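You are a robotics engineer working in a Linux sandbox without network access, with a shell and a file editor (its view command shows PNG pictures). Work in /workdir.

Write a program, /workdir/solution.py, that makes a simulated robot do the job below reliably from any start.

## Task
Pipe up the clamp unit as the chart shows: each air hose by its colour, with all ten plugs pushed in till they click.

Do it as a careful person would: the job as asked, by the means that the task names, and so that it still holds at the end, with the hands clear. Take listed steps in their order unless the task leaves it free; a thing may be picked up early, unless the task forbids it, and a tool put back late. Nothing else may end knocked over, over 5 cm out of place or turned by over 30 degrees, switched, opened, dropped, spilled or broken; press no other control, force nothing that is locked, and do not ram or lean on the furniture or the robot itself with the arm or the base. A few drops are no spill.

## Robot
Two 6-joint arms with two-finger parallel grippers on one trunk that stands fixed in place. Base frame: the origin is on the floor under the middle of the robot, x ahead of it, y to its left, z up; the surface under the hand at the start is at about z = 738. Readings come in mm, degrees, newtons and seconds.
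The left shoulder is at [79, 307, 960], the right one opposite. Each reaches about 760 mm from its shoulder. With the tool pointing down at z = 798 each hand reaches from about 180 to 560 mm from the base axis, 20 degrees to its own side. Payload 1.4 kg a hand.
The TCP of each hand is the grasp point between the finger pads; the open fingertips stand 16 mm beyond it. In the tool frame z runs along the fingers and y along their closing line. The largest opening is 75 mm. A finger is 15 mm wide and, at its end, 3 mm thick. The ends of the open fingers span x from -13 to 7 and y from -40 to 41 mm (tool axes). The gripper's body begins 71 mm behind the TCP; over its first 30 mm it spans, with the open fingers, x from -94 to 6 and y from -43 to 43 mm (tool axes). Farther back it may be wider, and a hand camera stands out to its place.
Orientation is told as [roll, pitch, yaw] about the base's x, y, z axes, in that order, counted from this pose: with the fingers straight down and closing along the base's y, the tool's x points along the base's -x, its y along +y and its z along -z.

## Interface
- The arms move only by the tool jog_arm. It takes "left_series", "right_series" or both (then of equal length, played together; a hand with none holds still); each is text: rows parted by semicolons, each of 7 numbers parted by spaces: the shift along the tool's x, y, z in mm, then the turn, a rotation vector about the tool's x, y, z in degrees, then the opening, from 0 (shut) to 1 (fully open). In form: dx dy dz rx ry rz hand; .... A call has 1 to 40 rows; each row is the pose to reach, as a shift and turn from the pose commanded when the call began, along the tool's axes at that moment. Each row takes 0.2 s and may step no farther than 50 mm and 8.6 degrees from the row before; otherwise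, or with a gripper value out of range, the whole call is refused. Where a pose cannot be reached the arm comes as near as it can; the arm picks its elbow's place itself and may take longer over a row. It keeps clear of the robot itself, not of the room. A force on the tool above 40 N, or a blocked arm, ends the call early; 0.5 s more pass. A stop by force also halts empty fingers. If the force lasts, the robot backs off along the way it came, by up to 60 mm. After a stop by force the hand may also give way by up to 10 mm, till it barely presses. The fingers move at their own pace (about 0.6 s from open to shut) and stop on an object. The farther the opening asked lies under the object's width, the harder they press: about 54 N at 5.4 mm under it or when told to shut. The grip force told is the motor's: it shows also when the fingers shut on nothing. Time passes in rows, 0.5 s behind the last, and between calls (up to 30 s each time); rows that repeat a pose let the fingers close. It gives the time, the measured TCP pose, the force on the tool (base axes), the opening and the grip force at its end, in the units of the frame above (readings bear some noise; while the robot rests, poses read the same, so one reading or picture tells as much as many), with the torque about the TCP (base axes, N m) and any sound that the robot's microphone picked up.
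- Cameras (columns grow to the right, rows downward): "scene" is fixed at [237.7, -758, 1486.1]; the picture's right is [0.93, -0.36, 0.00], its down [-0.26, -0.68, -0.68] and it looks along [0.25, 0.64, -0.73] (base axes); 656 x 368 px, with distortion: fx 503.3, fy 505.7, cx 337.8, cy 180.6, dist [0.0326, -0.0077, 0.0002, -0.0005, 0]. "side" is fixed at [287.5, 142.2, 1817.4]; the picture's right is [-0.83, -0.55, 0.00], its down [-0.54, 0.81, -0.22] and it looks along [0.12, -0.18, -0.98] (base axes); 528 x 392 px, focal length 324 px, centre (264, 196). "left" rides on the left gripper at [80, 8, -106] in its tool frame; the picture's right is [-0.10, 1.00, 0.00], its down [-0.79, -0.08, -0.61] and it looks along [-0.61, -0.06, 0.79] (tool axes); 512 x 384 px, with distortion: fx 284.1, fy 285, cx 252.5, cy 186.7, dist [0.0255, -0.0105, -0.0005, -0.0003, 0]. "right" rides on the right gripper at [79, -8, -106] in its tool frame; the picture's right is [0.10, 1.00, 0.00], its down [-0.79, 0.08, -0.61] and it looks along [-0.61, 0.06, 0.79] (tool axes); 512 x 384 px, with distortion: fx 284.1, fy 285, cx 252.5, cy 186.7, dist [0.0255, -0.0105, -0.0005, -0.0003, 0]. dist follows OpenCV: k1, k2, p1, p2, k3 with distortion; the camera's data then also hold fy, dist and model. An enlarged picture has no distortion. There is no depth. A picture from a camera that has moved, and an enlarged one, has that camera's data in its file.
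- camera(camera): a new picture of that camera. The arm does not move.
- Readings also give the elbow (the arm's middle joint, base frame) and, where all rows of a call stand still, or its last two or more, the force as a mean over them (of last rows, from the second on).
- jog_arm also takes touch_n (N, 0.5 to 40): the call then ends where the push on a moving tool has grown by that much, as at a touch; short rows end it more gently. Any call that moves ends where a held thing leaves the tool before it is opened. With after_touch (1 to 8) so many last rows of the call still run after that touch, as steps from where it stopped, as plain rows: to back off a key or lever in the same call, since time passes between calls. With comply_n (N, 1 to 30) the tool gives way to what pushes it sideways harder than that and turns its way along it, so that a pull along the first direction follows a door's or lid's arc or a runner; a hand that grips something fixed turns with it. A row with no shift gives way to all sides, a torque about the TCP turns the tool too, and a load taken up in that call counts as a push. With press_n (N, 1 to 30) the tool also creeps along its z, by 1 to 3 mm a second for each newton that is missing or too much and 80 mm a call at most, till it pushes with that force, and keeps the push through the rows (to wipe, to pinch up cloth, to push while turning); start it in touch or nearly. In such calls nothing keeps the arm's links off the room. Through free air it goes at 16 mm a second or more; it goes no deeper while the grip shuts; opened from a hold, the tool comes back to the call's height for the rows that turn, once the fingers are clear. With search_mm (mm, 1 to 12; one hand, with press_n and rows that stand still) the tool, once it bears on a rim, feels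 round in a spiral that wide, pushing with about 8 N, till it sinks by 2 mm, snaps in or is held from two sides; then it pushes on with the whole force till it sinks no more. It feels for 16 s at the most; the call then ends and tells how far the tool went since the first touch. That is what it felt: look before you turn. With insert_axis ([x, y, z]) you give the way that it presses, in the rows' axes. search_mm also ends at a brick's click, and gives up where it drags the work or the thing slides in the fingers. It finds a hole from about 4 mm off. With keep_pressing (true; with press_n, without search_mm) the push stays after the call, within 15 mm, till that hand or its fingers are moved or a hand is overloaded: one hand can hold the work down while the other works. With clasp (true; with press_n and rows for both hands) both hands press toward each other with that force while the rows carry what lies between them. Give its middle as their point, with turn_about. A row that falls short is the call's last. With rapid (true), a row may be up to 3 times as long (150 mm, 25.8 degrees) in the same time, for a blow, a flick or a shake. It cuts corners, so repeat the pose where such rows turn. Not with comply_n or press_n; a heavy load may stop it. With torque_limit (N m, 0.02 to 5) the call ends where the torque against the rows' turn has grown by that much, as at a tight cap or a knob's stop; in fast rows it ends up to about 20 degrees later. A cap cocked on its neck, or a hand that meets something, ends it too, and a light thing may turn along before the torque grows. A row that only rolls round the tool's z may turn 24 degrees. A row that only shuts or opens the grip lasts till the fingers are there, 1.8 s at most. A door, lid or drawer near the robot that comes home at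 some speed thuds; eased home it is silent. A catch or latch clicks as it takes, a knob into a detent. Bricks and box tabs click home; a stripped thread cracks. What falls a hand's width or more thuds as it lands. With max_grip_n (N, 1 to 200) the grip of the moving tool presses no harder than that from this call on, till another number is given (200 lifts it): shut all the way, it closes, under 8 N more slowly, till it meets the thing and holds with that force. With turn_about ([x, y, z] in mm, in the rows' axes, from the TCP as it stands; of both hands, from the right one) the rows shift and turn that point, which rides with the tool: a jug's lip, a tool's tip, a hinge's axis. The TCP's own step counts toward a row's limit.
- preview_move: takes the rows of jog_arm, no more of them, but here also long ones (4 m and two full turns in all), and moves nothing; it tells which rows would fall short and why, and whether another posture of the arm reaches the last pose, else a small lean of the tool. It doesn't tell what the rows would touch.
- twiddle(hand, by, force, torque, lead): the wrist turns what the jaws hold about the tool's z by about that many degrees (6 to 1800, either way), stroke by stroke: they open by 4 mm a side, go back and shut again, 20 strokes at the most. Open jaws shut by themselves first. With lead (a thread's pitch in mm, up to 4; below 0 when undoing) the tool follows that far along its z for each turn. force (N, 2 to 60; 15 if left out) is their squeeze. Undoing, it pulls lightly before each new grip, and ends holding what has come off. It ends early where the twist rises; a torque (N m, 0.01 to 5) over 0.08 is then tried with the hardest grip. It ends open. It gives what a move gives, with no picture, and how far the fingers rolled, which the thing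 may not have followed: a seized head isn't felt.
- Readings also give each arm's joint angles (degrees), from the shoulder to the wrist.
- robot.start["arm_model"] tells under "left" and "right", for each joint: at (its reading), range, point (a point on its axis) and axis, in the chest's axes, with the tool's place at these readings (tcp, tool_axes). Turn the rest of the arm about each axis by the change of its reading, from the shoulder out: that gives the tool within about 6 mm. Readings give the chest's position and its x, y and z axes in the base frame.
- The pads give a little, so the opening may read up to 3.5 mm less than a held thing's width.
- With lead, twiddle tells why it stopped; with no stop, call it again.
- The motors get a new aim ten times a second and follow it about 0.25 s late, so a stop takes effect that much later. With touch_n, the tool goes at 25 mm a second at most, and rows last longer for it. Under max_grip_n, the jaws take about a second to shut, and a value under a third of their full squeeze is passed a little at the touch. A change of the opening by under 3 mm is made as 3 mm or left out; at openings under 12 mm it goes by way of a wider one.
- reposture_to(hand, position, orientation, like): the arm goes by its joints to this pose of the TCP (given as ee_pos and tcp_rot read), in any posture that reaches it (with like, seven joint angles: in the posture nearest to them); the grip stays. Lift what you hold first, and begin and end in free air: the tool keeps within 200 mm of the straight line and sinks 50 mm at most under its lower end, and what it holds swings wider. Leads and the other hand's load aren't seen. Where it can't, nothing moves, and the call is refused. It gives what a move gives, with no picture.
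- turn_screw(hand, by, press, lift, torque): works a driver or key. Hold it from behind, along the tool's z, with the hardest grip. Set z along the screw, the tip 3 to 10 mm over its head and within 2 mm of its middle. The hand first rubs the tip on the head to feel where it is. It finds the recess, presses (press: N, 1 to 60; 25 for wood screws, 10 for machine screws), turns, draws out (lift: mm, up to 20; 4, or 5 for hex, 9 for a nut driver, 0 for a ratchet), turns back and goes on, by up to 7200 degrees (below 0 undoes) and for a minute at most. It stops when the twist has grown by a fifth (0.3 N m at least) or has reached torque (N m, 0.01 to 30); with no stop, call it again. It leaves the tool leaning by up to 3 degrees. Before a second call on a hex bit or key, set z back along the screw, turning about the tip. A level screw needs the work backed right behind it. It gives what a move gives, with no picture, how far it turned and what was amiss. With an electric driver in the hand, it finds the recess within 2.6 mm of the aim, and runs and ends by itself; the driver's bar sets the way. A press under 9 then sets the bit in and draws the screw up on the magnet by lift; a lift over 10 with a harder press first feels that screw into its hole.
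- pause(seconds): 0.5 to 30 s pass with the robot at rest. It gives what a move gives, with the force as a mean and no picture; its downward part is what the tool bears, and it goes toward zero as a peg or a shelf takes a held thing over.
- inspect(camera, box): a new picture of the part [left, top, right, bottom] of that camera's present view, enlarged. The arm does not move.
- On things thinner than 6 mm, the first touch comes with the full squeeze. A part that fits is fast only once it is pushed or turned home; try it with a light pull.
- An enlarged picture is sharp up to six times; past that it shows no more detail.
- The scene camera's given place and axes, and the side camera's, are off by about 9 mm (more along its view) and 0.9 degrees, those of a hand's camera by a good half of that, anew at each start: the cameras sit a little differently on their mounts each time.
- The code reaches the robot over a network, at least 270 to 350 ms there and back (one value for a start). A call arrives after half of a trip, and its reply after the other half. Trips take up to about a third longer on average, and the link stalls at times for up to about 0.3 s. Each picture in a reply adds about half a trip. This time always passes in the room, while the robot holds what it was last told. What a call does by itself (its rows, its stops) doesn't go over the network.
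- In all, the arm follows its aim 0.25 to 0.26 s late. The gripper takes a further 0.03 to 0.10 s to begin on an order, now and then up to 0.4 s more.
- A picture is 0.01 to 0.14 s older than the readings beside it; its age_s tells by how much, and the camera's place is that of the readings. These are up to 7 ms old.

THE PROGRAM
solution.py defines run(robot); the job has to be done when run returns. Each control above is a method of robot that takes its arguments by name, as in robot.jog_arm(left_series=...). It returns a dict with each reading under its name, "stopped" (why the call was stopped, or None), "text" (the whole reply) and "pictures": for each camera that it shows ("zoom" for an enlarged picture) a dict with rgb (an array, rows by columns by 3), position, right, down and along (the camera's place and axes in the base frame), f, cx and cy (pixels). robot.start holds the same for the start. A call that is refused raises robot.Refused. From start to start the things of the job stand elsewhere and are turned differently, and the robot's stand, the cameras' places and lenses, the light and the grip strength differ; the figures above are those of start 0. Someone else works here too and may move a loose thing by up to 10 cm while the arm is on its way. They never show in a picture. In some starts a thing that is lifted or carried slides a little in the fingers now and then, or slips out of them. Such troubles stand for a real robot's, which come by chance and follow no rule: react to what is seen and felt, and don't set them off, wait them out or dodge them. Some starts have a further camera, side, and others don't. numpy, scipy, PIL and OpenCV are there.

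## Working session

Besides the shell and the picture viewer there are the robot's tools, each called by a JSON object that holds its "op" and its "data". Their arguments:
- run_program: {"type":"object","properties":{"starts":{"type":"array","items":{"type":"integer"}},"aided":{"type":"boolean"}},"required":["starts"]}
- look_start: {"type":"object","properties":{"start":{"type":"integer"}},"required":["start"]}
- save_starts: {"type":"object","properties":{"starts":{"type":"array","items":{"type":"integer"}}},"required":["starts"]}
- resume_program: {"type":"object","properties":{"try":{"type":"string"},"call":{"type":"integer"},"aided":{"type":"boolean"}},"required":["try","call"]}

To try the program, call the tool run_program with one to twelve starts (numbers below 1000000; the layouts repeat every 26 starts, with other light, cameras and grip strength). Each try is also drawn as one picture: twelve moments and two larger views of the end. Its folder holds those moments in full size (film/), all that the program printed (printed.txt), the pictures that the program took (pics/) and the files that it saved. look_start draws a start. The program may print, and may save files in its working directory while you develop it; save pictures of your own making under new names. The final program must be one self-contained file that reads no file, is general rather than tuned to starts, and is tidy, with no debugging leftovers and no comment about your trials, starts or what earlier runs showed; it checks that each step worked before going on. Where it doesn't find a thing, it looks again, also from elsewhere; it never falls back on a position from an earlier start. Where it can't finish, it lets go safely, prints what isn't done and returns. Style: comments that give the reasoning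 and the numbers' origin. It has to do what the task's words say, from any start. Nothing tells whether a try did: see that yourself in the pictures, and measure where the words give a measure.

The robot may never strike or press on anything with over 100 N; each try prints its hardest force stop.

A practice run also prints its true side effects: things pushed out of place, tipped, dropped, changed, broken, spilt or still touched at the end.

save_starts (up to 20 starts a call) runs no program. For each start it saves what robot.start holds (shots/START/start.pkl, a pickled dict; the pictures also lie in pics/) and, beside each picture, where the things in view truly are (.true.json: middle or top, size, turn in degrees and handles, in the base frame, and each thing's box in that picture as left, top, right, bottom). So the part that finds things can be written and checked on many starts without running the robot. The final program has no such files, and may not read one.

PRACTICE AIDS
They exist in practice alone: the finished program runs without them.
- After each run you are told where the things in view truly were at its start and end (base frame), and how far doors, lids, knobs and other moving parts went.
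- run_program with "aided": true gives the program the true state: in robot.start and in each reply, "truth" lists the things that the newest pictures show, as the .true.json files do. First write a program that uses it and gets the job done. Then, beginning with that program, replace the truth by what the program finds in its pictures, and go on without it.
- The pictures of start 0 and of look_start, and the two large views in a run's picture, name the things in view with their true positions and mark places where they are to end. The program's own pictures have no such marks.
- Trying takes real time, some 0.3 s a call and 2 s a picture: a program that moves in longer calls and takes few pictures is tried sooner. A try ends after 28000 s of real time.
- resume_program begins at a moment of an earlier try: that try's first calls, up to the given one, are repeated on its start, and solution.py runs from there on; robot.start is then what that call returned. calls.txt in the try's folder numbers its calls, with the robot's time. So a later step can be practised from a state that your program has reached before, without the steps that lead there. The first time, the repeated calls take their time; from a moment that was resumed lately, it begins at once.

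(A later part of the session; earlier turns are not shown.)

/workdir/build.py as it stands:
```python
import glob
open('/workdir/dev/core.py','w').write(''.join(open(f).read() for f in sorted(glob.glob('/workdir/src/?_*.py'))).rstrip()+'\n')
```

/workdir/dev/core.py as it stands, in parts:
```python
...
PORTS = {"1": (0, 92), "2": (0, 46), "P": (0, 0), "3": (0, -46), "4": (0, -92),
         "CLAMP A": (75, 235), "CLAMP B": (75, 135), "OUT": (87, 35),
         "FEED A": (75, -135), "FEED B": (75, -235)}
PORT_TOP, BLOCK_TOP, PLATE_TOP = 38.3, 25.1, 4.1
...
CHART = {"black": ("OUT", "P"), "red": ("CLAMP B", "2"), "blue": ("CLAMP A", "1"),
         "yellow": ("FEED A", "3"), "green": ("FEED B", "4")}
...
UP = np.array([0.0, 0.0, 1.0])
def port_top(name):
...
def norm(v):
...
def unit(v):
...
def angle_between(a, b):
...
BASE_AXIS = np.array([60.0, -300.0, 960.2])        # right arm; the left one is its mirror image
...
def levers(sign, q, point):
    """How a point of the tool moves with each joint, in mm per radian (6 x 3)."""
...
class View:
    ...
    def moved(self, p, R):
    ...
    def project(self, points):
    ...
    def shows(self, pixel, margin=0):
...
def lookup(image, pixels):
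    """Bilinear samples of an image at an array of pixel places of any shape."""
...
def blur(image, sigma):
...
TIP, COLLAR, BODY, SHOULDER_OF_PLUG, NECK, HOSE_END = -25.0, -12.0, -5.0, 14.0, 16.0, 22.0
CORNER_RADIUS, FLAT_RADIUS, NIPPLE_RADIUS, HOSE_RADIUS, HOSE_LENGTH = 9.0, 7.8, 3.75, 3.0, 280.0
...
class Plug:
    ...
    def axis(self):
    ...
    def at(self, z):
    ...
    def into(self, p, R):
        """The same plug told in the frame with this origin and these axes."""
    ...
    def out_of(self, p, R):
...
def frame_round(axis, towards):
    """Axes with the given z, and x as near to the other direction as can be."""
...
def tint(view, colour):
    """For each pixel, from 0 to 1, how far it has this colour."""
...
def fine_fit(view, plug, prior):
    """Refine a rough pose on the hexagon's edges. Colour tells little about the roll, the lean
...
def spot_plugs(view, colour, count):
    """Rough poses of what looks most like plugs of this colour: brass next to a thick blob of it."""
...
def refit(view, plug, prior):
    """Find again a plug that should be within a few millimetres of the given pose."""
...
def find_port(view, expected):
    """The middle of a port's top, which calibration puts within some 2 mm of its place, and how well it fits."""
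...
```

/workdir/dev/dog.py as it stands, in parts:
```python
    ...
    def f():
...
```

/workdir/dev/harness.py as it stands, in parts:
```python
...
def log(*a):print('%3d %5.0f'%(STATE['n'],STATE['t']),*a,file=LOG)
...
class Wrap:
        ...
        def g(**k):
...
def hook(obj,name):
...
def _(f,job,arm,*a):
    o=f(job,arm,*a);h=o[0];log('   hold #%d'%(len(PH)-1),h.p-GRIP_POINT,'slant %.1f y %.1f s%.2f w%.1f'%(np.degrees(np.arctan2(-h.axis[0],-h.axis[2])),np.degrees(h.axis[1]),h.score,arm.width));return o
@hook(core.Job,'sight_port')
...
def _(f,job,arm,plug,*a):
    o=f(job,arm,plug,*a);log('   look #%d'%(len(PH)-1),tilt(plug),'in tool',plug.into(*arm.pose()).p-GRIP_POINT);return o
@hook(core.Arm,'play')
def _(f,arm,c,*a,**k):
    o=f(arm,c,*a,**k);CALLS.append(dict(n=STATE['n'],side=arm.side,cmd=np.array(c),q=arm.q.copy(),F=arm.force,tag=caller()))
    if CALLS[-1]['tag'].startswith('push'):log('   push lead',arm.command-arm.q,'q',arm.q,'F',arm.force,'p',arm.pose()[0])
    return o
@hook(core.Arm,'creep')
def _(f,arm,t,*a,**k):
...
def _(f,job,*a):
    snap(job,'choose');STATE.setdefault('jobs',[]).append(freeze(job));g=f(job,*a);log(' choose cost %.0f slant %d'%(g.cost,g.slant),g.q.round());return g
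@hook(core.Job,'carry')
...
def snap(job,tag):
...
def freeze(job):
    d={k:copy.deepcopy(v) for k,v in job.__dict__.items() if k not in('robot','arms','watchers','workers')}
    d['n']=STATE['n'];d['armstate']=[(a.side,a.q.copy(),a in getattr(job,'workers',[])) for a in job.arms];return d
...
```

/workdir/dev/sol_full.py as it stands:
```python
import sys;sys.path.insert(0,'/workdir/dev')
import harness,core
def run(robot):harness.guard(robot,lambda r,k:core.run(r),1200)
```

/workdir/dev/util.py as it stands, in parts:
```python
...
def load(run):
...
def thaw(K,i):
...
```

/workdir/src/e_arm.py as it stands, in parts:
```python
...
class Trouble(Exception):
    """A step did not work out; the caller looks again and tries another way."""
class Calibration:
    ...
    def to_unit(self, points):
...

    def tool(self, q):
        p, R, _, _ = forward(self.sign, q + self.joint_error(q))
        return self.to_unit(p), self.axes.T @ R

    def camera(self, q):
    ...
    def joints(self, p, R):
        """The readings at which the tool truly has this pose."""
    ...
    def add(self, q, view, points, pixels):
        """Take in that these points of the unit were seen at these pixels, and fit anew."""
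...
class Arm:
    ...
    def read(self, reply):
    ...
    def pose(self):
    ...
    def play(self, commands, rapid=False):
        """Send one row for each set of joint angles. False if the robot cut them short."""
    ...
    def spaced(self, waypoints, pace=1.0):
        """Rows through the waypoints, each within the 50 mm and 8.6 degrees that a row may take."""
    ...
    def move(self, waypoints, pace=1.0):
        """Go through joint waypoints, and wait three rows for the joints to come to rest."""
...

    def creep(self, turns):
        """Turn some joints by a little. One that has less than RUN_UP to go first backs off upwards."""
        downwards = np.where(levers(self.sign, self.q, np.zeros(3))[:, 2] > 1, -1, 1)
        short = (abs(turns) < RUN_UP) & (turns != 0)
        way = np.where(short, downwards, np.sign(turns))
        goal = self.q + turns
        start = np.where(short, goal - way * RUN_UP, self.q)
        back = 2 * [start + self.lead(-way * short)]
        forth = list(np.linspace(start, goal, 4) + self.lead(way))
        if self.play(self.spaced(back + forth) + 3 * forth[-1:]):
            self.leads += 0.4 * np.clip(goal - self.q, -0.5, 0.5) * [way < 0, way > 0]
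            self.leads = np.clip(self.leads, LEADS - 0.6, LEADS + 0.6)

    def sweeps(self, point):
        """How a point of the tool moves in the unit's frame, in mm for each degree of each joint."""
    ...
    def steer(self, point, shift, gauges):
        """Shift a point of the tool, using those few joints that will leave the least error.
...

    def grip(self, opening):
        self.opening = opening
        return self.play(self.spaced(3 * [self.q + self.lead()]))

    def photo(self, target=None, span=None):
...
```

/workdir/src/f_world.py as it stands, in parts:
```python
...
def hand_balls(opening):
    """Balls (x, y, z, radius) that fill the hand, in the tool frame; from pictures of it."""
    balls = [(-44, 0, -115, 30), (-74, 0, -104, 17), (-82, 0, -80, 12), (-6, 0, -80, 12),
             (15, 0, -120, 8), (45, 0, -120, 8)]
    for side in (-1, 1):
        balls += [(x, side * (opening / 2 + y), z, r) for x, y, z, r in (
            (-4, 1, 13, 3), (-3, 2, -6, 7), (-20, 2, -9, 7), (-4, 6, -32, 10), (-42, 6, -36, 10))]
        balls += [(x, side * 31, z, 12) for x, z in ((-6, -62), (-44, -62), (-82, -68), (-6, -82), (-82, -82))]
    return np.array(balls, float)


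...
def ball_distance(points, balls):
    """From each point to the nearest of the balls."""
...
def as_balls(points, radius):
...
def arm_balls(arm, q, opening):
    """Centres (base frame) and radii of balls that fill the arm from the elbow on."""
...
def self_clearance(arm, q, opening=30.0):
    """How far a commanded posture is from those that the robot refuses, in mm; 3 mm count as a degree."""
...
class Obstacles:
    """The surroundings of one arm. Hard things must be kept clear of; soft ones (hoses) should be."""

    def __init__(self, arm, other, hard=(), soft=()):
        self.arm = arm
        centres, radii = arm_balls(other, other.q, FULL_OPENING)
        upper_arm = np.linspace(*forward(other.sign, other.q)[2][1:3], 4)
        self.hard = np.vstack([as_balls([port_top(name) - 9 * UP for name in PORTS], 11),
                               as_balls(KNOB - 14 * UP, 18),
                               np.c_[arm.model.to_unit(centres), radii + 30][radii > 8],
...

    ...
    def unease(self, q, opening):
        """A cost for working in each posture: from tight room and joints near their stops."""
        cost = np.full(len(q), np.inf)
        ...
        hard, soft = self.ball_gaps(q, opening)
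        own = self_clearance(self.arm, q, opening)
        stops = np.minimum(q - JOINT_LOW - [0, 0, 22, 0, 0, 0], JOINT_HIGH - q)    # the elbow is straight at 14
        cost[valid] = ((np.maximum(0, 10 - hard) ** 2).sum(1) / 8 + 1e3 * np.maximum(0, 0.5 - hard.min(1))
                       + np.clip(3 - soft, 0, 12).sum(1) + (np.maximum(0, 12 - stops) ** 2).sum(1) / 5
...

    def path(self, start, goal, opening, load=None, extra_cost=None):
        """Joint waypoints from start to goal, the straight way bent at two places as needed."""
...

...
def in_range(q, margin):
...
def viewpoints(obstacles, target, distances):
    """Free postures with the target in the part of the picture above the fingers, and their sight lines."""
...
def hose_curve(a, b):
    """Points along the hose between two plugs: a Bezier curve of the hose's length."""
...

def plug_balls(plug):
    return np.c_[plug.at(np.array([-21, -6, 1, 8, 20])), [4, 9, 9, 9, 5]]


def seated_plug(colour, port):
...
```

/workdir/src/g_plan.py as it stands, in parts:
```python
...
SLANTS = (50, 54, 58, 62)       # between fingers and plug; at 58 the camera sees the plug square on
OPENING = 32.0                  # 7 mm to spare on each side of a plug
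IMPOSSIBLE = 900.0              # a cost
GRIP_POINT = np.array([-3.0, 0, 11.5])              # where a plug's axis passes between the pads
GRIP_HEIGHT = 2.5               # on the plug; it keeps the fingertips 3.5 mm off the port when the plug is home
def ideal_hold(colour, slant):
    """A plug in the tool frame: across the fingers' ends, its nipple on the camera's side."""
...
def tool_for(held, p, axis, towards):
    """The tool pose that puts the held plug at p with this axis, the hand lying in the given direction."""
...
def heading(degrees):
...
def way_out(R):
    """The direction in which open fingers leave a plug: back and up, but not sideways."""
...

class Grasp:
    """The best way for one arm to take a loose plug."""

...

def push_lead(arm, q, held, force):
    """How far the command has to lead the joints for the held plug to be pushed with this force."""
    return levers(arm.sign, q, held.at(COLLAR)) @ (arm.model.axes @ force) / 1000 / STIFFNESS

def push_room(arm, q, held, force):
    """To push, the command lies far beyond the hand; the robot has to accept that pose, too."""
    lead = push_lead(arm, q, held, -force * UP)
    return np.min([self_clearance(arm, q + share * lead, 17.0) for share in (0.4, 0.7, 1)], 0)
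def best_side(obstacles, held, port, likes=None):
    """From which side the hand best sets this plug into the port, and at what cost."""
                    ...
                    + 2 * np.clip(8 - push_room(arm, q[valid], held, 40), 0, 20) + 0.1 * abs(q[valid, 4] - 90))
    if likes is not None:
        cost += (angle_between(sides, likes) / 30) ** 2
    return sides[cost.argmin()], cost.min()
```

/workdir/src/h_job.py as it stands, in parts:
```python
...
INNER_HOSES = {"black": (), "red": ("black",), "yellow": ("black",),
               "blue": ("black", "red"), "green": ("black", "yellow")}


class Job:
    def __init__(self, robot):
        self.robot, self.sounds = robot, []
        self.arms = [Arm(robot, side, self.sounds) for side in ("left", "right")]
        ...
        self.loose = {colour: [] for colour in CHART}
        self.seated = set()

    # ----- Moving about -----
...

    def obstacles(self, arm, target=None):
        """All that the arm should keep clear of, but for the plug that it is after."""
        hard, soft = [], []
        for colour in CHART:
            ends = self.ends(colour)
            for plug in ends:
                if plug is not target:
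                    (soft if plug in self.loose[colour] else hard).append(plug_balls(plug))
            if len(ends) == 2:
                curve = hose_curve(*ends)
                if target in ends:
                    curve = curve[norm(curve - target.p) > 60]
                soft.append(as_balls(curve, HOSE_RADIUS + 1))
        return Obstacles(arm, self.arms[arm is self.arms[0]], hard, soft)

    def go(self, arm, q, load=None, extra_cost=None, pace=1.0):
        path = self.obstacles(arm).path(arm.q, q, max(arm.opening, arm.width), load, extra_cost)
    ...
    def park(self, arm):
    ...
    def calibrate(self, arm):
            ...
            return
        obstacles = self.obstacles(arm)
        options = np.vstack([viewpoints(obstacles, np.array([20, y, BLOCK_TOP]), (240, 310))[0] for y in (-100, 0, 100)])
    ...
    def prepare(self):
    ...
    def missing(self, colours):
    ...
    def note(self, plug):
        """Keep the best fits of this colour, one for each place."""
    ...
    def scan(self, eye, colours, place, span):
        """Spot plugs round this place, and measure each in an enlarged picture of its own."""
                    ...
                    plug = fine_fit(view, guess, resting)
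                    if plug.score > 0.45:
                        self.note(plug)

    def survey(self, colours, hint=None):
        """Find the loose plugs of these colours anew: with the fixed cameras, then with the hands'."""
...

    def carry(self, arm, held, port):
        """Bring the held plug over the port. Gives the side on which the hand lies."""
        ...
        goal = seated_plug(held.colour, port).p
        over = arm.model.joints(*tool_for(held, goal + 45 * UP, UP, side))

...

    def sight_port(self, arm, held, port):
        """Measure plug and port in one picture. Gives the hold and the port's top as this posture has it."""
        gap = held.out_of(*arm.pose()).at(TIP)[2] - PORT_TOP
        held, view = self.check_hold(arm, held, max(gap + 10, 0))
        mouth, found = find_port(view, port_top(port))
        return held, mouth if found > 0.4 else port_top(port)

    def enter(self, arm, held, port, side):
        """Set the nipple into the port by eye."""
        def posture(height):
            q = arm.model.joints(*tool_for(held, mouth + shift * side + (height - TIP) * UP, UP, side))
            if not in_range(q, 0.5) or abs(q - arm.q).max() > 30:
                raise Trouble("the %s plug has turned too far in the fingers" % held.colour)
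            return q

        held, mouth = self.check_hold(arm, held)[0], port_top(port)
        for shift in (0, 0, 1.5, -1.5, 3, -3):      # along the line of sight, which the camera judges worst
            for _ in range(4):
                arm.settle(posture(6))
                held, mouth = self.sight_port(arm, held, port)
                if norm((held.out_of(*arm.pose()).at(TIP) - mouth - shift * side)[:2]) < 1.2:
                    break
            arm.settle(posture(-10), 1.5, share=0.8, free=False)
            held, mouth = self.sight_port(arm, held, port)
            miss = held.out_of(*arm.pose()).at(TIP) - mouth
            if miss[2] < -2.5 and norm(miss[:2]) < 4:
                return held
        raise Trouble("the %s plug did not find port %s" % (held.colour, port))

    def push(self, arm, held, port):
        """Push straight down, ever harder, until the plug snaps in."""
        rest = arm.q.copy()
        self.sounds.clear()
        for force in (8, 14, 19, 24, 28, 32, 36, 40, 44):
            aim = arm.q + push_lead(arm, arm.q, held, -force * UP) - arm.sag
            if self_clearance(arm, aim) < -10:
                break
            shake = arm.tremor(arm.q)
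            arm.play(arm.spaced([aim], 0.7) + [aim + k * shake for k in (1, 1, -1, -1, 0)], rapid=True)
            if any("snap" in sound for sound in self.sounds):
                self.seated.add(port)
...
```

View /workdir/v/a.png

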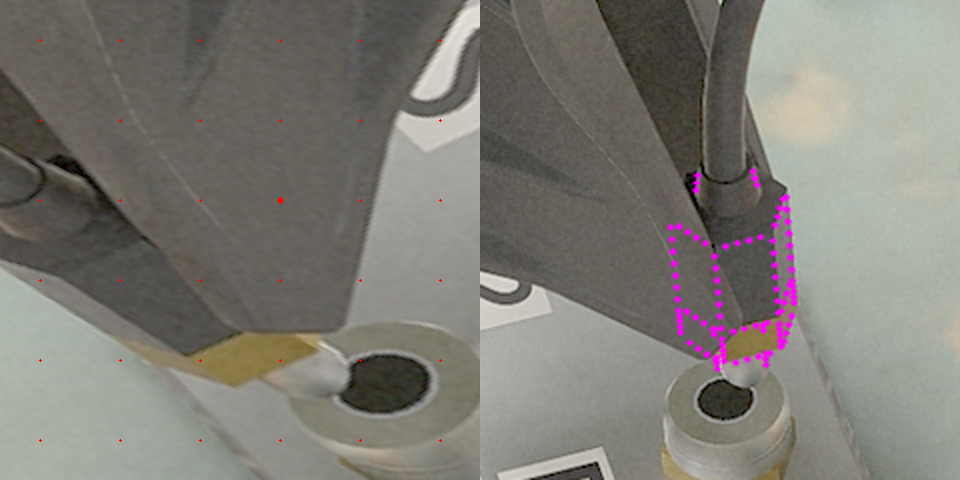

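```bash
cd /workdir; python3 - <<'E'
s=open('src/f_world.py').read()
s=s.replace("(-4, 1, 13, 3), (-3, 2, -6, 7)","(-3.5, 0, 13, 3), (4, 0, 13, 3), (2, 2, -6, 7)").replace("(-20, 2, -9, 7)","(-17, 2, -9, 7)")
s=s.replace('''    def __init__(self, arm, other, hard=(), soft=()):
        self.arm = arm
''','''    def __init__(self, arm, other, hard, soft, setbacks):
        self.arm, self.setbacks = arm, setbacks
''')
s=s.replace('''    def path(self, start''','''    def bad_luck(self, place, sides):
        """A cost for coming at a place from these sides, if that has gone wrong before."""
        return sum(20 + 40 * np.exp(-(angle_between(sides, side) / 20) ** 2)
                   for arm, where, side in self.setbacks if arm is self.arm and norm(where - place) < 25)

    def path(self, start''')
s=s.replace("1e3 * np.maximum(0, 0.5 - hard.min(1))","1e3 * np.maximum(0, -hard.min(1))").replace("(np.maximum(0, 10 - hard) ** 2).sum(1) / 8","(np.maximum(0, 10 - hard) ** 2 @ bulk) / 8")
s=s.replace('''        own = self_clearance(self.arm, q, opening)
        stops''','''        bulk = np.where(arm_balls(self.arm, q, opening)[1] > 5, 1, 0.1)     # the fingertips are steered by eye
        own = self_clearance(self.arm, q, opening)
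        stops''')
s=s.replace('''def plug_balls(plug):''','''def trace_hose(view, colour, curve):
    """Shift the points of a guessed curve sideways onto the smoothest line of the hose's colour."""
    offsets = np.arange(-60, 61, 2.0)
    points = curve[:, None] + offsets[:, None] * unit(np.cross(UP, np.gradient(curve, axis=0)))[:, None]
    pixels = view.project(points)
    gain = lookup(blur(tint(view, colour), 1), pixels) * view.shows(pixels) - abs(offsets) / 600
    bends = (offsets[:, None] - offsets) ** 2 / 80
    total, links = -offsets ** 2 / 20, []
    for row in gain[1:]:
        links.append((total - bends).argmax(1))
        total = (total - bends).max(1) + row
    chosen = [(total - offsets ** 2 / 20).argmax()]
    for link in links[::-1]:
        chosen.append(link[chosen[-1]])
    return points[np.arange(len(curve)), chosen[::-1]]


def plug_balls(plug):''')
open('src/f_world.py','w').write(s)

s=open('src/g_plan.py').read()
a=s.index("class Grasp");b=s.index("def push_lead")
s=s[:a]+'''def lies_flat(plug):
    return abs(plug.axis[2]) < 0.15 and plug.p[2] < FLAT_RADIUS + 3


class Grasp:
    """The best way for one arm to take a loose plug. slant_costs tell how well each slant suits the port."""

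    def __init__(self, obstacles, plug, port, slant_costs, near=None):
        self.arm, self.plug, self.port, self.slant_costs, self.cost = obstacles.arm, plug, port, slant_costs, np.inf
        self.colour, self.place = plug.colour, np.r_[plug.p[:2], FLAT_RADIUS] if lies_flat(plug) else plug.p
        roll = np.arange(0, 360, 5.0)
        sides = heading(roll) @ plug.R.T
        corners = np.array([[-6, side * (OPENING / 2 + 2.5), 16.3] for side in (-1, 1)])    # of the fingertips
        for slant, slant_cost in zip(SLANTS, slant_costs):
            if slant_cost > IMPOSSIBLE:
                continue
            p, R = tool_for(ideal_hold(plug.colour, slant), self.place, plug.axis, sides)
            # A hand that leans sideways meets the table sooner, and so gets less of the plug.
            short = np.maximum(0, 1 - p[:, 2] - (R[:, 2] @ corners.T).min(1)) / np.maximum(sides[:, 2], 0.1)
            p = p + short[:, None] * sides
            p[short > 8.5] = np.nan
            q, above = self.arm.model.joints(p, R), self.arm.model.joints(p + 40 * way_out(R), R)
            cost = (obstacles.unease(q, OPENING) + 0.5 * obstacles.unease(above, OPENING) + slant_cost
                    + obstacles.bad_luck(self.place, sides) + short ** 2 / 2 + 10 * (1 - sides[:, 2])
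                    + 3 * np.sin(np.radians(6 * roll)) ** 2)            # the pads meet flats or corners squarely
            if near is not None:
                cost += 0.3 * np.nan_to_num(abs(q - near).max(1))
            k = cost.argmin()
            if cost[k] < self.cost:
                self.cost, self.side, self.short, self.q, self.above = cost[k], sides[k], short[k], q[k], above[k]
                self.hold = Plug(plug.colour, self.place, plug.R).into(p[k], R[k])


class Rake:
    """The best way for one arm to draw a far hose nearer, with its shut fingertips set down behind it.

    Drawn by its middle, the hose trails its plugs, which then point away from the robot, as suits the hand."""

    def __init__(self, obstacles, colour, curve, other_curves):
        self.arm, self.colour, self.cost = obstacles.arm, colour, np.inf
        for k in range(2, len(curve) - 2, 3):
            across = unit(np.cross(UP, curve[k + 2] - curve[k - 2]))
            way = unit(-np.sign(across[0]) * across - [1, 0, 0])
            start = curve[k] * [1, 1, 0] - 16 * way
            length = min((start[0] - 135) / -way[0], 220)               # the unit's plate ends at 118
            if length < 50 or curve[k, 2] > 25:
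                continue
            stroke = start + np.outer(np.linspace(0, length, 8), way)
            q = self.postures(obstacles, np.vstack([start + 35 * UP + 10 * way, stroke, stroke[-1] + 45 * UP]))
            if q is None:
                continue
            swept = sum(ball_distance(stroke, as_balls(other, 0)).min() < 15 for other in other_curves)
            cost = (obstacles.unease(q, 0.0).mean() / 2 + (k - len(curve) // 2) ** 2 / 8 + 15 * swept
                    + 1500 / length + obstacles.bad_luck(start, way))
            if cost < self.cost:
                self.cost, self.place, self.side, self.q = cost, start, way, q

    def postures(self, obstacles, places):
        """For each place of the fingertips the steepest hand that reaches it, its flat side towards the hose."""
        model = self.arm.model
        out = unit((places - model.to_unit(BASE_AXIS * [1, self.arm.sign, 1])) * [1, 1, 0])[:, None]
        pitch = np.radians(np.arange(0, 59, 2.0))[:, None]
        options = []
        for flip in (1, -1):
            R = frame_round(np.sin(pitch) * out - np.cos(pitch) * UP, flip * np.cross(UP, out))
            q = model.joints(places[:, None] + 3.2 * UP - 13 * R[..., 2], R)
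            merit = np.where(in_range(q, 4), np.minimum(q[..., 2], 45) - 10 * pitch[:, 0], -np.inf)
            if np.isfinite(merit.max(1)).all():
                options.append(q[np.arange(len(q)), merit.argmax(1)])
        return min(options, key=lambda q: obstacles.unease(q, 0.0).sum(), default=None)


'''+s[b:]
s=s.replace('''    if likes is not None:
        cost +=''','''    cost += obstacles.bad_luck(port_top(port), sides)
    if likes is not None:
        cost +=''')
open('src/g_plan.py','w').write(s)

s=open('src/h_job.py').read()
s=s.replace('''        self.seated = set()
''','''        self.curves = {}                            # of the hoses whose two ends are known
        self.seated = set()
        self.setbacks = []                          # arm, place and side of what has gone wrong
''')
a=s.index("    def obstacles(");b=s.index("    def go(")
s=s[:a]+'''    def obstacles(self, arm, target=None):
        """All that the arm should keep clear of, but for the plug that it is after or is setting in."""
        hard, soft = [], []
        for colour in CHART:
            ends, curve = self.ends(colour), self.curves.get(colour, np.zeros((0, 3)))
            for plug in ends:
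                if plug is not target:
                    (soft if plug in self.loose[colour] else hard).append(plug_balls(plug))
            if target is not None and target.colour == colour:
                if target not in ends and len(ends) > len(self.loose[colour]):
                    curve = hose_curve(ends[0], target)
                curve = curve[norm(curve - target.p) > 60]
            soft.append(as_balls(curve, HOSE_RADIUS + 1))
        return Obstacles(arm, self.arms[arm is self.arms[0]], hard, soft, self.setbacks)

'''+s[b:]
a=s.index("    def survey(")
s=s[:a]+'''    def doubtful(self, colours):
        return [colour for colour in colours
                if self.missing([colour]) or any(plug.score < 0.6 for plug in self.loose[colour])]

    def survey(self, wanted):
        """Bring plugs and hoses up to date by the fixed cameras. The hands help to look for the wanted colours."""
        for arm in self.arms:
            self.park(arm)
        for colour in CHART:
            before, self.loose[colour] = self.loose[colour], []
            for plug in before:
                fits = (refit(watcher.photo(plug.p, 80), plug, resting) for watcher in self.watchers)
                found = next((fit for fit in fits if fit.score > 0.65), None)
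                if found or colour not in wanted:   # if it is not seen, it may just be hidden
                    self.note(found or Plug(colour, plug.p, plug.R, 0.5))
        for place, watcher in itertools.product(LOOKOUTS[:5], self.watchers):
            if self.doubtful(CHART):
                self.scan(watcher, self.doubtful(CHART), place, 300)
        self.search(wanted)
        self.curves = {colour: hose_curve(*self.ends(colour)) for colour in CHART if not self.missing([colour])}
        lying = [colour for colour in CHART if len(self.loose[colour]) == 2]
        if lying and self.watchers:
            view = self.watchers[0].photo(LOOKOUTS[2], 520)
            self.curves.update({colour: trace_hose(view, colour, self.curves[colour]) for colour in lying})

    def search(self, colours):
        """Look for missing plugs with the hand cameras, from a new place each time."""
        used, known = [np.zeros(3)], [plug.at(150) * [1, 1, 0] for colour in self.missing(colours)
                                      for plug in self.ends(colour)]
        places = LOOKOUTS[np.argsort(norm(LOOKOUTS - [150, 0, 0] - known[0]))] if known else LOOKOUTS
        for place in [*places, *places[:3]]:
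            if not self.missing(colours):
                break
            for arm in sorted(self.workers, key=lambda arm: norm(arm.model.shoulder() - place)):
                self.park(self.arms[arm is self.arms[0]])
                q, sight = viewpoints(self.obstacles(arm), place, (300, 380))
                if len(q):
                    eyes = arm.model.camera(q)[0]
                    repeat = np.maximum(0, 200 - norm(eyes[:, None] - used).min(1))
                    k = (abs(angle_between(sight, -UP) - 30) + 0.2 * abs(q - arm.q).max(1) + 0.4 * repeat).argmin()
                    used.append(eyes[k])
                    arm.opening = 0
                    self.go(arm, q[k])
                    self.scan(arm, self.doubtful(colours), place, 330)
                    break

    # ----- Taking a plug -----

    def options(self, colour):
        """Each arm's best way to take each plug of this hose to each of its ports, or to fetch the hose nearer."""
        back, front = CHART[colour]
        begun = bool(self.seated & {back, front})
        for arm, port in itertools.product(self.workers, sorted({back, front} - self.seated)):
            at_port = self.obstacles(arm, seated_plug(colour, port))
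            slant_costs = [best_side(at_port, ideal_hold(colour, slant), port)[1] + abs(slant - 56) / 2
                           for slant in SLANTS]
            for plug in self.loose[colour]:
                grasp = Grasp(self.obstacles(arm, plug), plug, port, slant_costs)
                # A hose that begins at the manifold leaves its free end within reach, and best on its own side.
                yield grasp.cost + (not begun) * (100 * (port == back) + 15 * (plug.axis[1] * PORTS[back][1] < 0)), grasp
        if len(self.loose[colour]) == 2:
            others = [self.curves[each] for each in CHART if each != colour and len(self.loose[each]) == 2]
            for arm in self.workers:
                rake = Rake(self.obstacles(arm), colour, self.curves[colour], others)
                yield rake.cost + 40, rake

    def choose(self):
        """The cheapest next step. A begun hose is finished first, and inner hoses come before outer ones."""
        def delay(colour):
            if self.seated & set(CHART[colour]):
                return 0
            return 300 + 200 * sum(not set(CHART[inner]) <= self.seated for inner in INNER_HOSES[colour])

        least, best = np.inf, None
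        for colour in sorted(CHART, key=delay):
            if self.loose[colour] and delay(colour) < least:
                for cost, option in self.options(colour):
                    if cost < IMPOSSIBLE and cost + delay(colour) < least:
                        least, best = cost + delay(colour), option
        return best

    def fetch(self, rake):
        arm = rake.arm
        self.park(self.arms[arm is self.arms[0]])
        arm.opening = 0
        self.go(arm, rake.q[0])
        # Some 2 N keep the fingertips on the table, however the soft arm hangs.
        stroke = rake.q[1:-1] + push_lead(arm, rake.q[1:-1], GRIP_POINT, -2 * UP)
        if not (arm.move(stroke[:1], 0.2) and arm.move([*stroke[1:], rake.q[-1]], 0.25)):
            raise Trouble("the %s arm was stopped while it drew the %s hose" % (arm.side, rake.colour))

    def look_closely(self, arm, plug):
        view = arm.photo(plug.p, 75)
        found = refit(view, plug, resting)
        if found.score < 0.7:
            found = max([found] + [fine_fit(view, guess, resting) for guess in spot_plugs(view, plug.colour, 2)],
                        key=lambda fit: fit.score)
        if found.score < 0.45:
            raise Trouble("the %s plug is not seen where it was" % plug.colour)
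        plug.p, plug.R, plug.score = found.p, found.R, found.score

    def approach(self, grasp):
        """Bring the open hand near the plug. Gives the grasp as planned anew from there."""
        arm, plug = grasp.arm, grasp.plug
        self.park(self.arms[arm is self.arms[0]])
        arm.opening = OPENING
        for _ in range(3):
            self.go(arm, grasp.above)
            self.look_closely(arm, plug)
            grasp = Grasp(self.obstacles(arm, plug), plug, grasp.port, grasp.slant_costs, arm.q)
            if grasp.cost > IMPOSSIBLE:
                raise Trouble("the %s plug cannot be taken as it lies" % plug.colour)
            if abs(grasp.above - arm.q).max() < 12 and norm(arm.model.tool(grasp.above)[0] - arm.pose()[0]) < 14:
                break
        arm.move([grasp.q + 0.4 * (grasp.above - grasp.q)], 0.15)
        return grasp

    def take(self, grasp):
        """Steer the fingers round the plug by eye, shut them and lift it. Gives its pose in the tool frame."""
        arm, plug = grasp.arm, grasp.plug
        for tries in range(7):
            self.look_closely(arm, plug)
            miss = plug.p - grasp.hold.out_of(*arm.pose()).p
            # The depth between the pads matters most; across them, the fingers centre the plug.
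            gauges = frame_round(plug.axis, grasp.side).T / np.c_[[1.3, 3.0, 2.0]]
            if abs(gauges @ miss).max() < 1 + tries / 6:
                break
            if norm(miss) > 28 or tries == 6:
                raise Trouble("the fingers do not get round the %s plug" % plug.colour)
            arm.steer(grasp.hold.p, miss, gauges)
        # Fingers that stand on the table have to follow it down as they shut.
        arm.grip(0, push_lead(arm, arm.q, GRIP_POINT, -1.5 * UP) * (grasp.short > 1.5))
        self.loose[plug.colour].remove(plug)
        self.curves.pop(plug.colour, None)
        held = self.check_hold(arm, grasp.hold)[0]
        p, R = arm.pose()
        lifted = arm.model.joints(p + 50 * UP, R)
        arm.move([lifted if in_range(lifted, 1) else grasp.above], 0.3)
        return self.check_hold(arm, held)[0]

    def check_hold(self, arm, held, ahead=0.0):
        """Measure the plug in the fingers. The picture also shows that many mm ahead of its tip."""
        def prior(p, axis):
            return np.concatenate([(p - held.p) / [4, 2, 4], (axis - held.axis) / [0.2, 0.04, 0.2]], -1)

        if not 12 < arm.width < 19:
            raise Trouble("the fingers do not hold the %s plug: they are %.1f mm apart" % (held.colour, arm.width))
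        view = arm.photo(held.out_of(*arm.pose()).at(-4 - ahead / 2), 48 + ahead)
        held = refit(view.moved(arm.model.camera_place, arm.model.camera_axes), held, prior)
        if held.score < 0.3:
            raise Trouble("the %s plug is not seen in the fingers" % held.colour)
        return held, view

    # ----- Setting it in -----

'''+s[s.index("    def carry("):s.index("    def sight_port")].replace("obstacles = self.obstacles(arm)","obstacles = self.obstacles(arm, seated_plug(held.colour, port))").replace("goal + 45 * UP","goal + 50 * UP")+'''    def sight_port(self, arm, held, port):
        """Measure plug and port in one picture. Gives the hold, and the way from the tip to the port's mouth."""
        gap = held.out_of(*arm.pose()).at(TIP)[2] - PORT_TOP
        held, view = self.check_hold(arm, held, max(gap + 14, 4))
        mouth, found = find_port(view, port_top(port))
        return held, (mouth if found > 0.35 else port_top(port)) - held.out_of(*arm.pose()).at(TIP)

    def enter(self, arm, held, port, side):
        """Set the nipple into the port by eye.

        The shoulder alone lowers it, so that it follows a known arc whatever the friction does.
        The other joints first steer that arc through the port's mouth."""
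        held = self.check_hold(arm, held)[0]
        for ahead, aside in ((0, 0), (0, 0), (1.3, 0), (-1.3, 0), (0, 1), (0, -1), (2.5, 0), (-2.5, 0)):
            hover = arm.model.joints(*tool_for(held, port_top(port) + (9 - TIP) * UP, UP, side))
            if not in_range(hover, 0.5) or abs(hover - arm.q).max() > 30:
                raise Trouble("the %s plug has turned too far in the fingers" % held.colour)
            arm.move([hover], 0.15)
            for tries in range(8):
                held, miss = self.sight_port(arm, held, port)
                miss += ahead * side + aside * np.cross(UP, side) - 0.7 * UP
                fall = arm.sweeps(held.at(TIP))[1]
                gauges = np.array([[1, 0, -fall[0] / fall[2]], [0, 1, -fall[1] / fall[2]], [0, 0, 0.2]]) / 0.6
                if norm(gauges[:2] @ miss) < 1 + tries / 8 and miss[2] < -1 or tries == 7:
                    break
                arm.steer(held.at(TIP), miss + 6 * fall / fall[2], gauges)
            arm.creep(np.eye(6)[1] * (miss[2] - 3) / fall[2], free=False)
            self.press(arm, held, 4)
            held, miss = self.sight_port(arm, held, port)
            if miss[2] > 2 and norm(miss[:2]) < 4:
                return held
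        raise Trouble("the %s plug did not find port %s" % (held.colour, port))

    def press(self, arm, held, force):
        """Bear down on the plug with this force, and with none sideways."""
        lead = push_lead(arm, arm.q, held.at(COLLAR), -force * UP)
        aim = arm.q + lead + arm.lead(np.clip(lead, -1, 1))
        return self_clearance(arm, aim, 17.0) > -2 and arm.play(arm.spaced([aim], 0.4) + 3 * [aim])

    def push(self, arm, held, port):
        """Push ever harder until the plug snaps in, then ease off so that the arm does not spring."""
        self.sounds.clear()
        for force in range(8, 37, 4):
            pressed = self.press(arm, held, force)
            if any("snap" in sound for sound in self.sounds):
                self.seated.add(port)
            if port in self.seated or not pressed:
                break
        self.sight_port(arm, held, port)
        for share in (0.4, 0.1, 0):
            self.press(arm, held, share * force)
        if port not in self.seated:
            raise Trouble("the %s plug did not click in port %s" % (held.colour, port))

    def put_back(self, grasp):
        """Lay a plug that could not be set in down where it was taken."""
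        arm = grasp.arm
        p, R = arm.pose()
        if norm(p - grasp.place) > 70:
            lifted = arm.model.joints(p + 40 * UP, R)
            if in_range(lifted, 1):
                arm.move([lifted], 0.2)
            self.go(arm, grasp.above, plug_balls(grasp.hold), pace=0.5)
        arm.move([grasp.q + 0.1 * (grasp.above - grasp.q)], 0.2)

    def let_go(self, arm):
        arm.grip(OPENING)
        p, R = arm.pose()
        ways = unit(np.array([-R[:, 2] + 0.3 * UP, way_out(R), UP]))
        q = arm.model.joints(p + 45 * ways, np.tile(R, (3, 1, 1)))
        cost = self.obstacles(arm).unease(q, OPENING) + [0, 10, 40]
        if np.isfinite(cost.min()):
            arm.move([q[cost.argmin()]], 0.3)

    def plug_in(self, grasp):
        arm, port = grasp.arm, grasp.port
        attempt = arm, grasp.place, grasp.side
        try:
            grasp = self.approach(grasp)
            held = self.take(grasp)
            side = self.carry(arm, held, port)
            attempt = arm, port_top(port), side
            self.push(arm, self.enter(arm, held, port, side), port)
        except Trouble as trouble:
            print(trouble)
            self.setbacks.append(attempt)
            if arm.opening == 0 and arm.width > 3:
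                self.put_back(grasp)
        finally:
            self.let_go(arm)

    def step(self):
        option = self.choose()
        if isinstance(option, Rake):
            print("%s hose drawn nearer, %s arm" % (option.colour, option.arm.side))
            self.setbacks.append((option.arm, option.place, option.side))   # counts if the hose stays put
            self.fetch(option)
        elif option:
            print("%s hose to %s, %s arm" % (option.colour, option.port, option.arm.side))
            self.plug_in(option)
        else:
            raise Trouble("no plug can be reached")
        self.survey([option.colour])

    def work(self):
        self.prepare()
        self.survey(list(CHART))
        for _ in range(24):
            if len(self.seated) == len(PORTS):
                break
            self.step()


def run(robot):
    Job(robot).work()
'''
s=s.replace('''

class Job:''','''
LOOKOUTS = np.array([(190, -170, 10), (190, 170, 10), (190, 0, 10), (120, 330, 10), (120, -330, 10), (0, 0, 10)], float)


class Job:''',1).replace('"yellow")}\n\nLOOK','"yellow")}\nLOOK')
s=s.replace("if plug.score > 0.45:\n                        self.note","if plug.score > 0.52:\n                        self.note")
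open('src/h_job.py','w').write(s)

s=open('src/g_plan.py').read()
s=s.replace('''def push_lead(arm, q, held, force):
    """How far the command has to lead the joints for the held plug to be pushed with this force."""
    return levers(arm.sign, q, held.at(COLLAR))''','''def push_lead(arm, q, point, force):
    """How far the command has to lead the joints for this point of the tool to push with this force."""
    return levers(arm.sign, q, point)''').replace("push_lead(arm, q, held, -force * UP)","push_lead(arm, q, held.at(COLLAR), -force * UP)")
s=s.replace("model.to_unit(BASE_AXIS * [1, self.arm.sign, 1])","model.shoulder()")
open('src/g_plan.py','w').write(s)
s=open('src/e_arm.py').read()
s=s.replace('''    def tool(self, q):''','''    def shoulder(self):
        return self.to_unit(BASE_AXIS * [1, self.sign, 1])

    def tool(self, q):''')
s=s.replace("def creep(self, turns):","def creep(self, turns, free=True):").replace("+ 3 * forth[-1:]):","+ 3 * forth[-1:]) and free:")
s=s.replace('''    def grip(self, opening):
        self.opening = opening
        return self.play(self.spaced(3 * [self.q + self.lead()]))''','''    def grip(self, opening, lead=0.0):
        self.opening = opening
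        return self.play(self.spaced(4 * [self.q + lead + self.lead(np.clip(4 * lead, -1, 1))]))''')
open('src/e_arm.py','w').write(s)

s=open('dev/harness.py').read()
s=s.replace("log(' choose cost %.0f slant %d'%(g.cost,g.slant),g.q.round());return g","g and log(' choose cost %.0f short %.1f'%(g.cost,getattr(g,'short',-1)),g.q.reshape(-1,6)[:2][-1].round(),g.place.round());return g")
s=s.replace("h.p-GRIP_POINT,'slant","(h.at(GRIP_HEIGHT)-GRIP_POINT)@frame_round(h.axis,-UP),'slant")
s=s.replace("'in tool',plug.into(*arm.pose()).p-GRIP_POINT","'in tool',(lambda h:(h.at(GRIP_HEIGHT)-GRIP_POINT)@frame_round(h.axis,-UP))(plug.into(*arm.pose()))")
s=s.replace("    if CALLS[-1]['tag'].startswith('push'):log('   push lead',arm.command-arm.q,'q',arm.q,'F',arm.force,'p',arm.pose()[0])\n","")
s=s.replace("@hook(core.Arm,'creep')","""@hook(core.Job,'press')
def _(f,job,arm,held,force):
    o=f(job,arm,held,force);w=held.out_of(*arm.pose());log('   press %.0f'%force,o,'F',arm.force,'tip z %.1f lean %.1f'%(w.at(TIP)[2]-PORT_TOP,angle_between(w.axis,UP)));return o
@hook(core.Job,'take')
def _(f,job,*a):
    snap(job,'take');return f(job,*a)
@hook(core.Arm,'creep')""")
s=s.replace("if k not in('robot','arms','watchers','workers')}","if k not in('robot','arms','watchers','workers','setbacks')};d['setbacks']=[]")
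open('dev/harness.py','w').write(s)
E
python3 build.py; cd dev; python3 - <<'E'
from util import *
for run in('019_start12','019_start0'):
  PH,K=load(run);job=thaw(K,0);job.setbacks=[];job.curves={c:hose_curve(*job.ends(c)) for c in CHART}
  for c in CHART:
    t=time.time();print(c,[(round(k),type(o).__name__[0],o.arm.side[0],round(float(getattr(o,'short',0)),1)) for k,o in job.options(c) if k<900],round(time.time()-t,1))
  t=time.time();o=job.choose();print(o.q,o.place,time.time()-t)
E
```

```text
black [(73, 'R', 'l', 0.0), (74, 'R', 'r', 0.0)] 0.2
red [(78, 'R', 'l', 0.0), (74, 'R', 'r', 0.0)] 0.4
blue [(39, 'G', 'l', 6.9), (49, 'G', 'l', 6.8), (138, 'G', 'l', 6.9), (148, 'G', 'l', 6.8), (73, 'R', 'l', 0.0), (125, 'R', 'r', 0.0)] 0.3
yellow [(87, 'R', 'l', 0.0)] 0.4
green [(115, 'R', 'l', 0.0), (128, 'R', 'r', 0.0)] 0.3
[[20.9 68.3 45.7 37.4 87.1 84.6]
 [20.2 71.4 48.7 29.3 87.  84.7]
 [20.7 72.  46.3 33.  87.2 84.6]
 [21.2 70.3 49.8 31.3 87.1 84.6]
 [21.7 71.1 47.3 35.  87.3 84.5]
 [22.2 69.4 50.7 33.3 87.2 84.5]
 [22.7 70.3 48.1 37.1 87.4 84.4]
 [23.3 71.4 45.1 41.  87.5 84.4]
 [23.8 69.7 48.5 39.2 87.5 84.3]
 [23.7 66.2 44.9 46.3 87.5 84.3]] [181.7 -63.8   0. ] 0.24720215797424316
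black [(108, 'G', 'r', 0.5), (136, 'G', 'r', 0.0), (9, 'G', 'r', 0.5), (38, 'G', 'r', 0.0)] 0.3
red [(16, 'G', 'r', 3.3), (31, 'G', 'r', 3.2), (112, 'G', 'r', 3.3), (129, 'G', 'r', 3.2), (74, 'R', 'r', 0.0)] 0.4
blue [(20, 'G', 'r', 3.3), (60, 'G', 'r', 3.2), (117, 'G', 'r', 3.3), (157, 'G', 'r', 3.2), (87, 'R', 'l', 0.0), (85, 'R', 'r', 0.0)] 0.4
yellow [(65, 'G', 'r', 8.4), (164, 'G', 'r', 8.4), (89, 'R', 'l', 0.0), (86, 'R', 'r', 0.0)] 0.3
green [(126, 'R', 'l', 0.0), (98, 'R', 'r', 0.0)] 0.3
[  9.9  74.2  49.3  61.8 122.2 -77.7] [ 157.7 -183.4    7.8] 0.2609410285949707
```

```bash
cd /workdir; sed -i 's/np.arange(0, 59, 2.0)/np.arange(0, 58, 0.25)/' src/g_plan.py; python3 build.py; sed -i 's/1200/1000/' dev/sol_full.py; cp dev/sol_full.py solution.py
```

```text
(no output)
```

{"op": "run_program", "data": {"starts": [0,3,12]}}

```text
start 0: the program ran to its end; ended at 208 s after 109 calls; force stops 1, the hardest at 40 N; side effects: ah black hose is still touched; picture: runs/028_start0/film.png
truly, at the start (base frame, mm): black air hose middle [561.0, -183.0, 742.0]; black hose plug middle [564.0, -17.0, 746.0], turned -11.0 degrees; black hose plug middle [557.0, -349.0, 746.0], turned -14.0 degrees; blue air hose middle [587.0, -89.0, 742.0]; blue hose plug middle [581.0, 77.0, 746.0], turned -7.0 degrees; blue hose plug middle [592.0, -255.0, 746.0], turned -8.0 degrees; red air hose middle [614.0, -315.0, 742.0]; red hose plug middle [622.0, -149.0, 746.0], turned -13.0 degrees; red hose plug middle [604.0, -481.0, 746.0], turned -14.0 degrees; yellow air hose middle [654.0, -103.0, 742.0]; yellow hose plug middle [649.0, 63.0, 746.0], turned -4.0 degrees; yellow hose plug middle [658.0, -269.0, 746.0], turned -7.0 degrees;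 green air hose middle [697.0, -121.0, 742.0]; green hose plug middle [689.0, 45.0, 746.0], turned -7.0 degrees; green hose plug middle [705.0, -287.0, 746.0], turned -11.0 degrees; bronze element middle [523.0, 357.0, 759.0], turned -93.0 degrees
truly, at the end (base frame, mm): black air hose middle [486.0, -69.0, 815.0]; black hose plug middle [610.0, 9.0, 749.0], turned -165.0 degrees; black hose plug middle [408.0, -153.0, 784.0], turned -101.0 degrees; blue air hose middle [626.0, -79.0, 742.0]; blue hose plug middle [654.0, 84.0, 746.0], turned -9.0 degrees; blue hose plug middle [593.0, -242.0, 746.0], turned -13.0 degrees; red air hose middle [614.0, -315.0, 742.0]; red hose plug middle [622.0, -149.0, 746.0], turned -1.0 degrees; red hose plug middle [604.0, -481.0, 746.0], turned -14.0 degrees; yellow air hose middle [658.0, -103.0, 742.0]; yellow hose plug middle [671.0, 62.0, 746.0], turned -7.0 degrees; yellow hose plug middle [658.0, -269.0, 746.0], turned 2.0 degrees; green air hose middle [697.0, -121.0, 742.0]; green hose plug middle [689.0, 45.0, 746.0], turned -7.0 degrees; green hose plug middle [705.0, -287.0, 746.0], turned -11.0 degrees; bronze element middle [523.0, 357.0, 759.0], turned -93.0 degrees
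black hose to P, right arm
the black plug did not click in port P
  !call 107 jog_arm {'stopped': 'stopped in row 40 (right hand): the force on the tool passed its limit at 40 N (the readings are from after the stop); the commanded pose is now the measured one'}
.py", line 1641, in run
    Job(robot).work()
    ~~~~~~~~~~~~~~~^^
  File "/workdir/dev/core.py", line 1637, in work
    self.step()
    ~~~~~~~~~^^
  File "/workdir/dev/core.py", line 1626, in step
    self.plug_in(option)
    ~~~~~~~~~~~~^^^^^^^^
  File "/workdir/dev/core.py", line 1614, in plug_in
    self.put_back(grasp)
    ~~~~~~~~~~~~~^^^^^^^
  File "/workdir/dev/core.py", line 1589, in put_back
    self.go(arm, grasp.above, plug_balls(grasp.hold), pace=0.5)
    ~~~~~~~^^^^^^^^^^^^^^^^^^^^^^^^^^^^^^^^^^^^^^^^^^^^^^^^^^^^
  File "/workdir/dev/core.py", line 1235, in go
    raise Trouble("the %s arm was stopped on its way" % arm.side)
core.Trouble: the right arm was stopped on its way

seated 0 sim 208 cpu 14 real 223 pics 56

start 3: the program ran to its end; ended at 759 s after 461 calls; force stops 0; side effects: ah yellow hose a is still touched; picture: runs/028_start3/film.png
truly, at the start (base frame, mm): black air hose middle [470.0, -170.0, 747.0]; black hose plug middle [492.0, -6.0, 750.0], turned -17.0 degrees; black hose plug middle [446.0, -335.0, 750.0], turned -21.0 degrees; blue air hose middle [537.0, -33.0, 747.0]; blue hose plug middle [573.0, 129.0, 750.0], turned -21.0 degrees; blue hose plug middle [500.0, -195.0, 750.0], turned -23.0 degrees; red air hose middle [551.0, -201.0, 747.0]; red hose plug middle [580.0, -38.0, 750.0], turned -20.0 degrees; red hose plug middle [522.0, -365.0, 750.0], turned -21.0 degrees; yellow air hose middle [611.0, -17.0, 747.0]; yellow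 hose plug middle [634.0, 148.0, 750.0], turned -14.0 degrees; yellow hose plug middle [588.0, -181.0, 750.0], turned -17.0 degrees; green air hose middle [611.0, -201.0, 747.0]; green hose plug middle [636.0, -37.0, 750.0], turned -18.0 degrees; green hose plug middle [587.0, -365.0, 750.0], turned -22.0 degrees; bronze element middle [486.0, 407.0, 763.0], turned -98.0 degrees
truly, at the end (base frame, mm): black air hose middle [389.0, -89.0, 875.0]; black hose plug middle [419.0, -68.0, 788.0], turned -160.0 degrees; black hose plug middle [328.0, -91.0, 788.0], turned -96.0 degrees; blue air hose middle [390.0, 65.0, 872.0]; blue hose plug middle [434.0, 132.0, 787.0], turned -112.0 degrees; blue hose plug middle [340.0, 0.0, 787.0], turned 171.0 degrees; red air hose middle [381.0, -12.0, 877.0]; red hose plug middle [421.0, 33.0, 787.0], turned -101.0 degrees; red hose plug middle [334.0, -46.0, 788.0], turned 141.0 degrees; yellow air hose middle [471.0, -71.0, 845.0]; yellow hose plug middle [547.0, 45.0, 916.0], turned -48.0 degrees; yellow hose plug middle [403.0, -192.0, 757.0], turned -153.0 degrees; green air hose middle [611.0, -201.0, 747.0]; green hose plug middle [636.0, -37.0, 750.0], turned -18.0 degrees; green hose plug middle [587.0, -365.0, 750.0], turned -22.0 degrees; hose chart middle [756.0, -137.0, 875.0], turned -101.0 degrees
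black hose to P, right arm
black hose to OUT, left arm
red hose to 2, right arm
red hose to CLAMP B, left arm
blue hose to 1, right arm
blue hose to CLAMP A, left arm
yellow hose drawn nearer, right arm
yellow hose to 3, left arm
the yellow plug has turned too far in the fingers
^^^^^^^^^^^^^^^^^^^^^^^^^^^^^^^^^^^^^^^^^^^^
  File "/workdir/dev/harness.py", line 37, in <lambda>
    setattr(obj,name,lambda *a,**k:g(f,*a,**k))
                                   ~^^^^^^^^^^
  File "/workdir/dev/harness.py", line 66, in _
    o=f(arm,c,*a,**k);CALLS.append(dict(n=STATE['n'],side=arm.side,cmd=np.array(c),q=arm.q.copy(),F=arm.force,tag=caller()))
  File "/workdir/dev/core.py", line 754, in play
    reply = self.robot.jog_arm(**self.series(part), rapid=rapid)
  File "/workdir/dev/harness.py", line 17, in g
    if time.time()>STATE['end']:raise KeyboardInterrupt('time is up')
                                ^^^^^^^^^^^^^^^^^^^^^^^^^^^^^^^^^^^^^
KeyboardInterrupt: time is up

seated 6 sim 759 cpu 68 real 1003 pics 276

start 12: the program ran to its end; ended at 834 s after 550 calls; force stops 0; side effects: none; picture: runs/028_start12/film.png
truly, at the start (base frame, mm): black air hose middle [625.0, 26.0, 754.0]; black hose plug middle [620.0, 192.0, 757.0], turned -8.0 degrees; black hose plug middle [630.0, -140.0, 757.0], turned -12.0 degrees; blue air hose middle [665.0, 160.0, 754.0]; blue hose plug middle [676.0, 325.0, 757.0], turned -13.0 degrees; blue hose plug middle [654.0, -6.0, 757.0], turned -14.0 degrees; red air hose middle [694.0, -9.0, 754.0]; red hose plug middle [684.0, 156.0, 757.0], turned 2.0 degrees; red hose plug middle [714.0, -174.0, 757.0], turned 14.0 degrees; yellow air hose middle [718.0, 206.0, 754.0]; yellow hose plug middle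 [716.0, 372.0, 757.0], turned 0.0 degrees; yellow hose plug middle [723.0, 40.0, 757.0], turned 8.0 degrees; green air hose middle [731.0, 92.0, 754.0]; green hose plug middle [732.0, 258.0, 757.0], turned -2.0 degrees; green hose plug middle [747.0, -73.0, 757.0], turned 16.0 degrees; bronze element middle [538.0, 610.0, 771.0], turned -89.0 degrees
truly, at the end (base frame, mm): black air hose middle [588.0, 35.0, 754.0]; black hose plug middle [583.0, 201.0, 757.0], turned 1.0 degrees; black hose plug middle [595.0, -131.0, 757.0], turned 4.0 degrees; blue air hose middle [597.0, 167.0, 754.0]; blue hose plug middle [589.0, 332.0, 757.0], turned 2.0 degrees; blue hose plug middle [603.0, 1.0, 757.0], turned 2.0 degrees; red air hose middle [551.0, 190.0, 834.0]; red hose plug middle [678.0, 255.0, 763.0], turned -148.0 degrees; red hose plug middle [457.0, 140.0, 795.0], turned -153.0 degrees; yellow air hose middle [496.0, 6.0, 885.0]; yellow hose plug middle [458.0, 48.0, 795.0], turned -7.0 degrees; yellow hose plug middle [534.0, -40.0, 795.0], turned -75.0 degrees; green air hose middle [733.0, 92.0, 754.0]; green hose plug middle [735.0, 258.0, 757.0], turned -3.0 degrees; green hose plug middle [747.0, -73.0, 757.0], turned 9.0 degrees
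black hose drawn nearer, left arm
red hose drawn nearer, right arm
yellow hose drawn nearer, left arm
yellow hose to 3, left arm
yellow hose to FEED A, right arm
red hose to 2, right arm
  !call 299 jog_arm {'stopped': 'stopped in row 6 (right hand): the arm was blocked; the commanded pose is now the measured one'}
the red plug did not click in port 2
red hose to 2, right arm
red hose to CLAMP B, left arm
the red plug is not seen where it was
red hose to CLAMP B, left arm
the fingers do not get round the red plug
red hose to CLAMP B, left arm
the fingers do not get round the red plug
red hose to CLAMP B, left arm
the fingers do not get round the red plug
red hose to CLAMP B, left arm
the fingers do not get round the red plug
red hose to CLAMP B, left arm
the fingers do not get round the red plug
red hose to CLAMP B, left arm
the fingers do not get round the red plug
                               ~^^^^^^^^^^
  File "/workdir/dev/harness.py", line 41, in _
    v=f(cam,*a,**k);d=dict(view=v.moved(v.p,v.R),side=cam.name,truth=STATE['truth'],call=STATE['n'],t=STATE['t'],tag=STATE['tag'] or caller(),fits=[])
  File "/workdir/dev/core.py", line 218, in photo
    picture = self.robot.inspect(camera=self.name, box=[int(round(b)) for b in box])["pictures"]["zoom"]
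              ~~~~~~~~~~~~~~~~~~^^^^^^^^^^^^^^^^^^^^^^^^^^^^^^^^^^^^^^^^^^^^^^^^^^^^
  File "/workdir/dev/harness.py", line 17, in g
    if time.time()>STATE['end']:raise KeyboardInterrupt('time is up')
                                ^^^^^^^^^^^^^^^^^^^^^^^^^^^^^^^^^^^^^
KeyboardInterrupt: time is up

seated 3 sim 831 cpu 83 real 1000 pics 363
```

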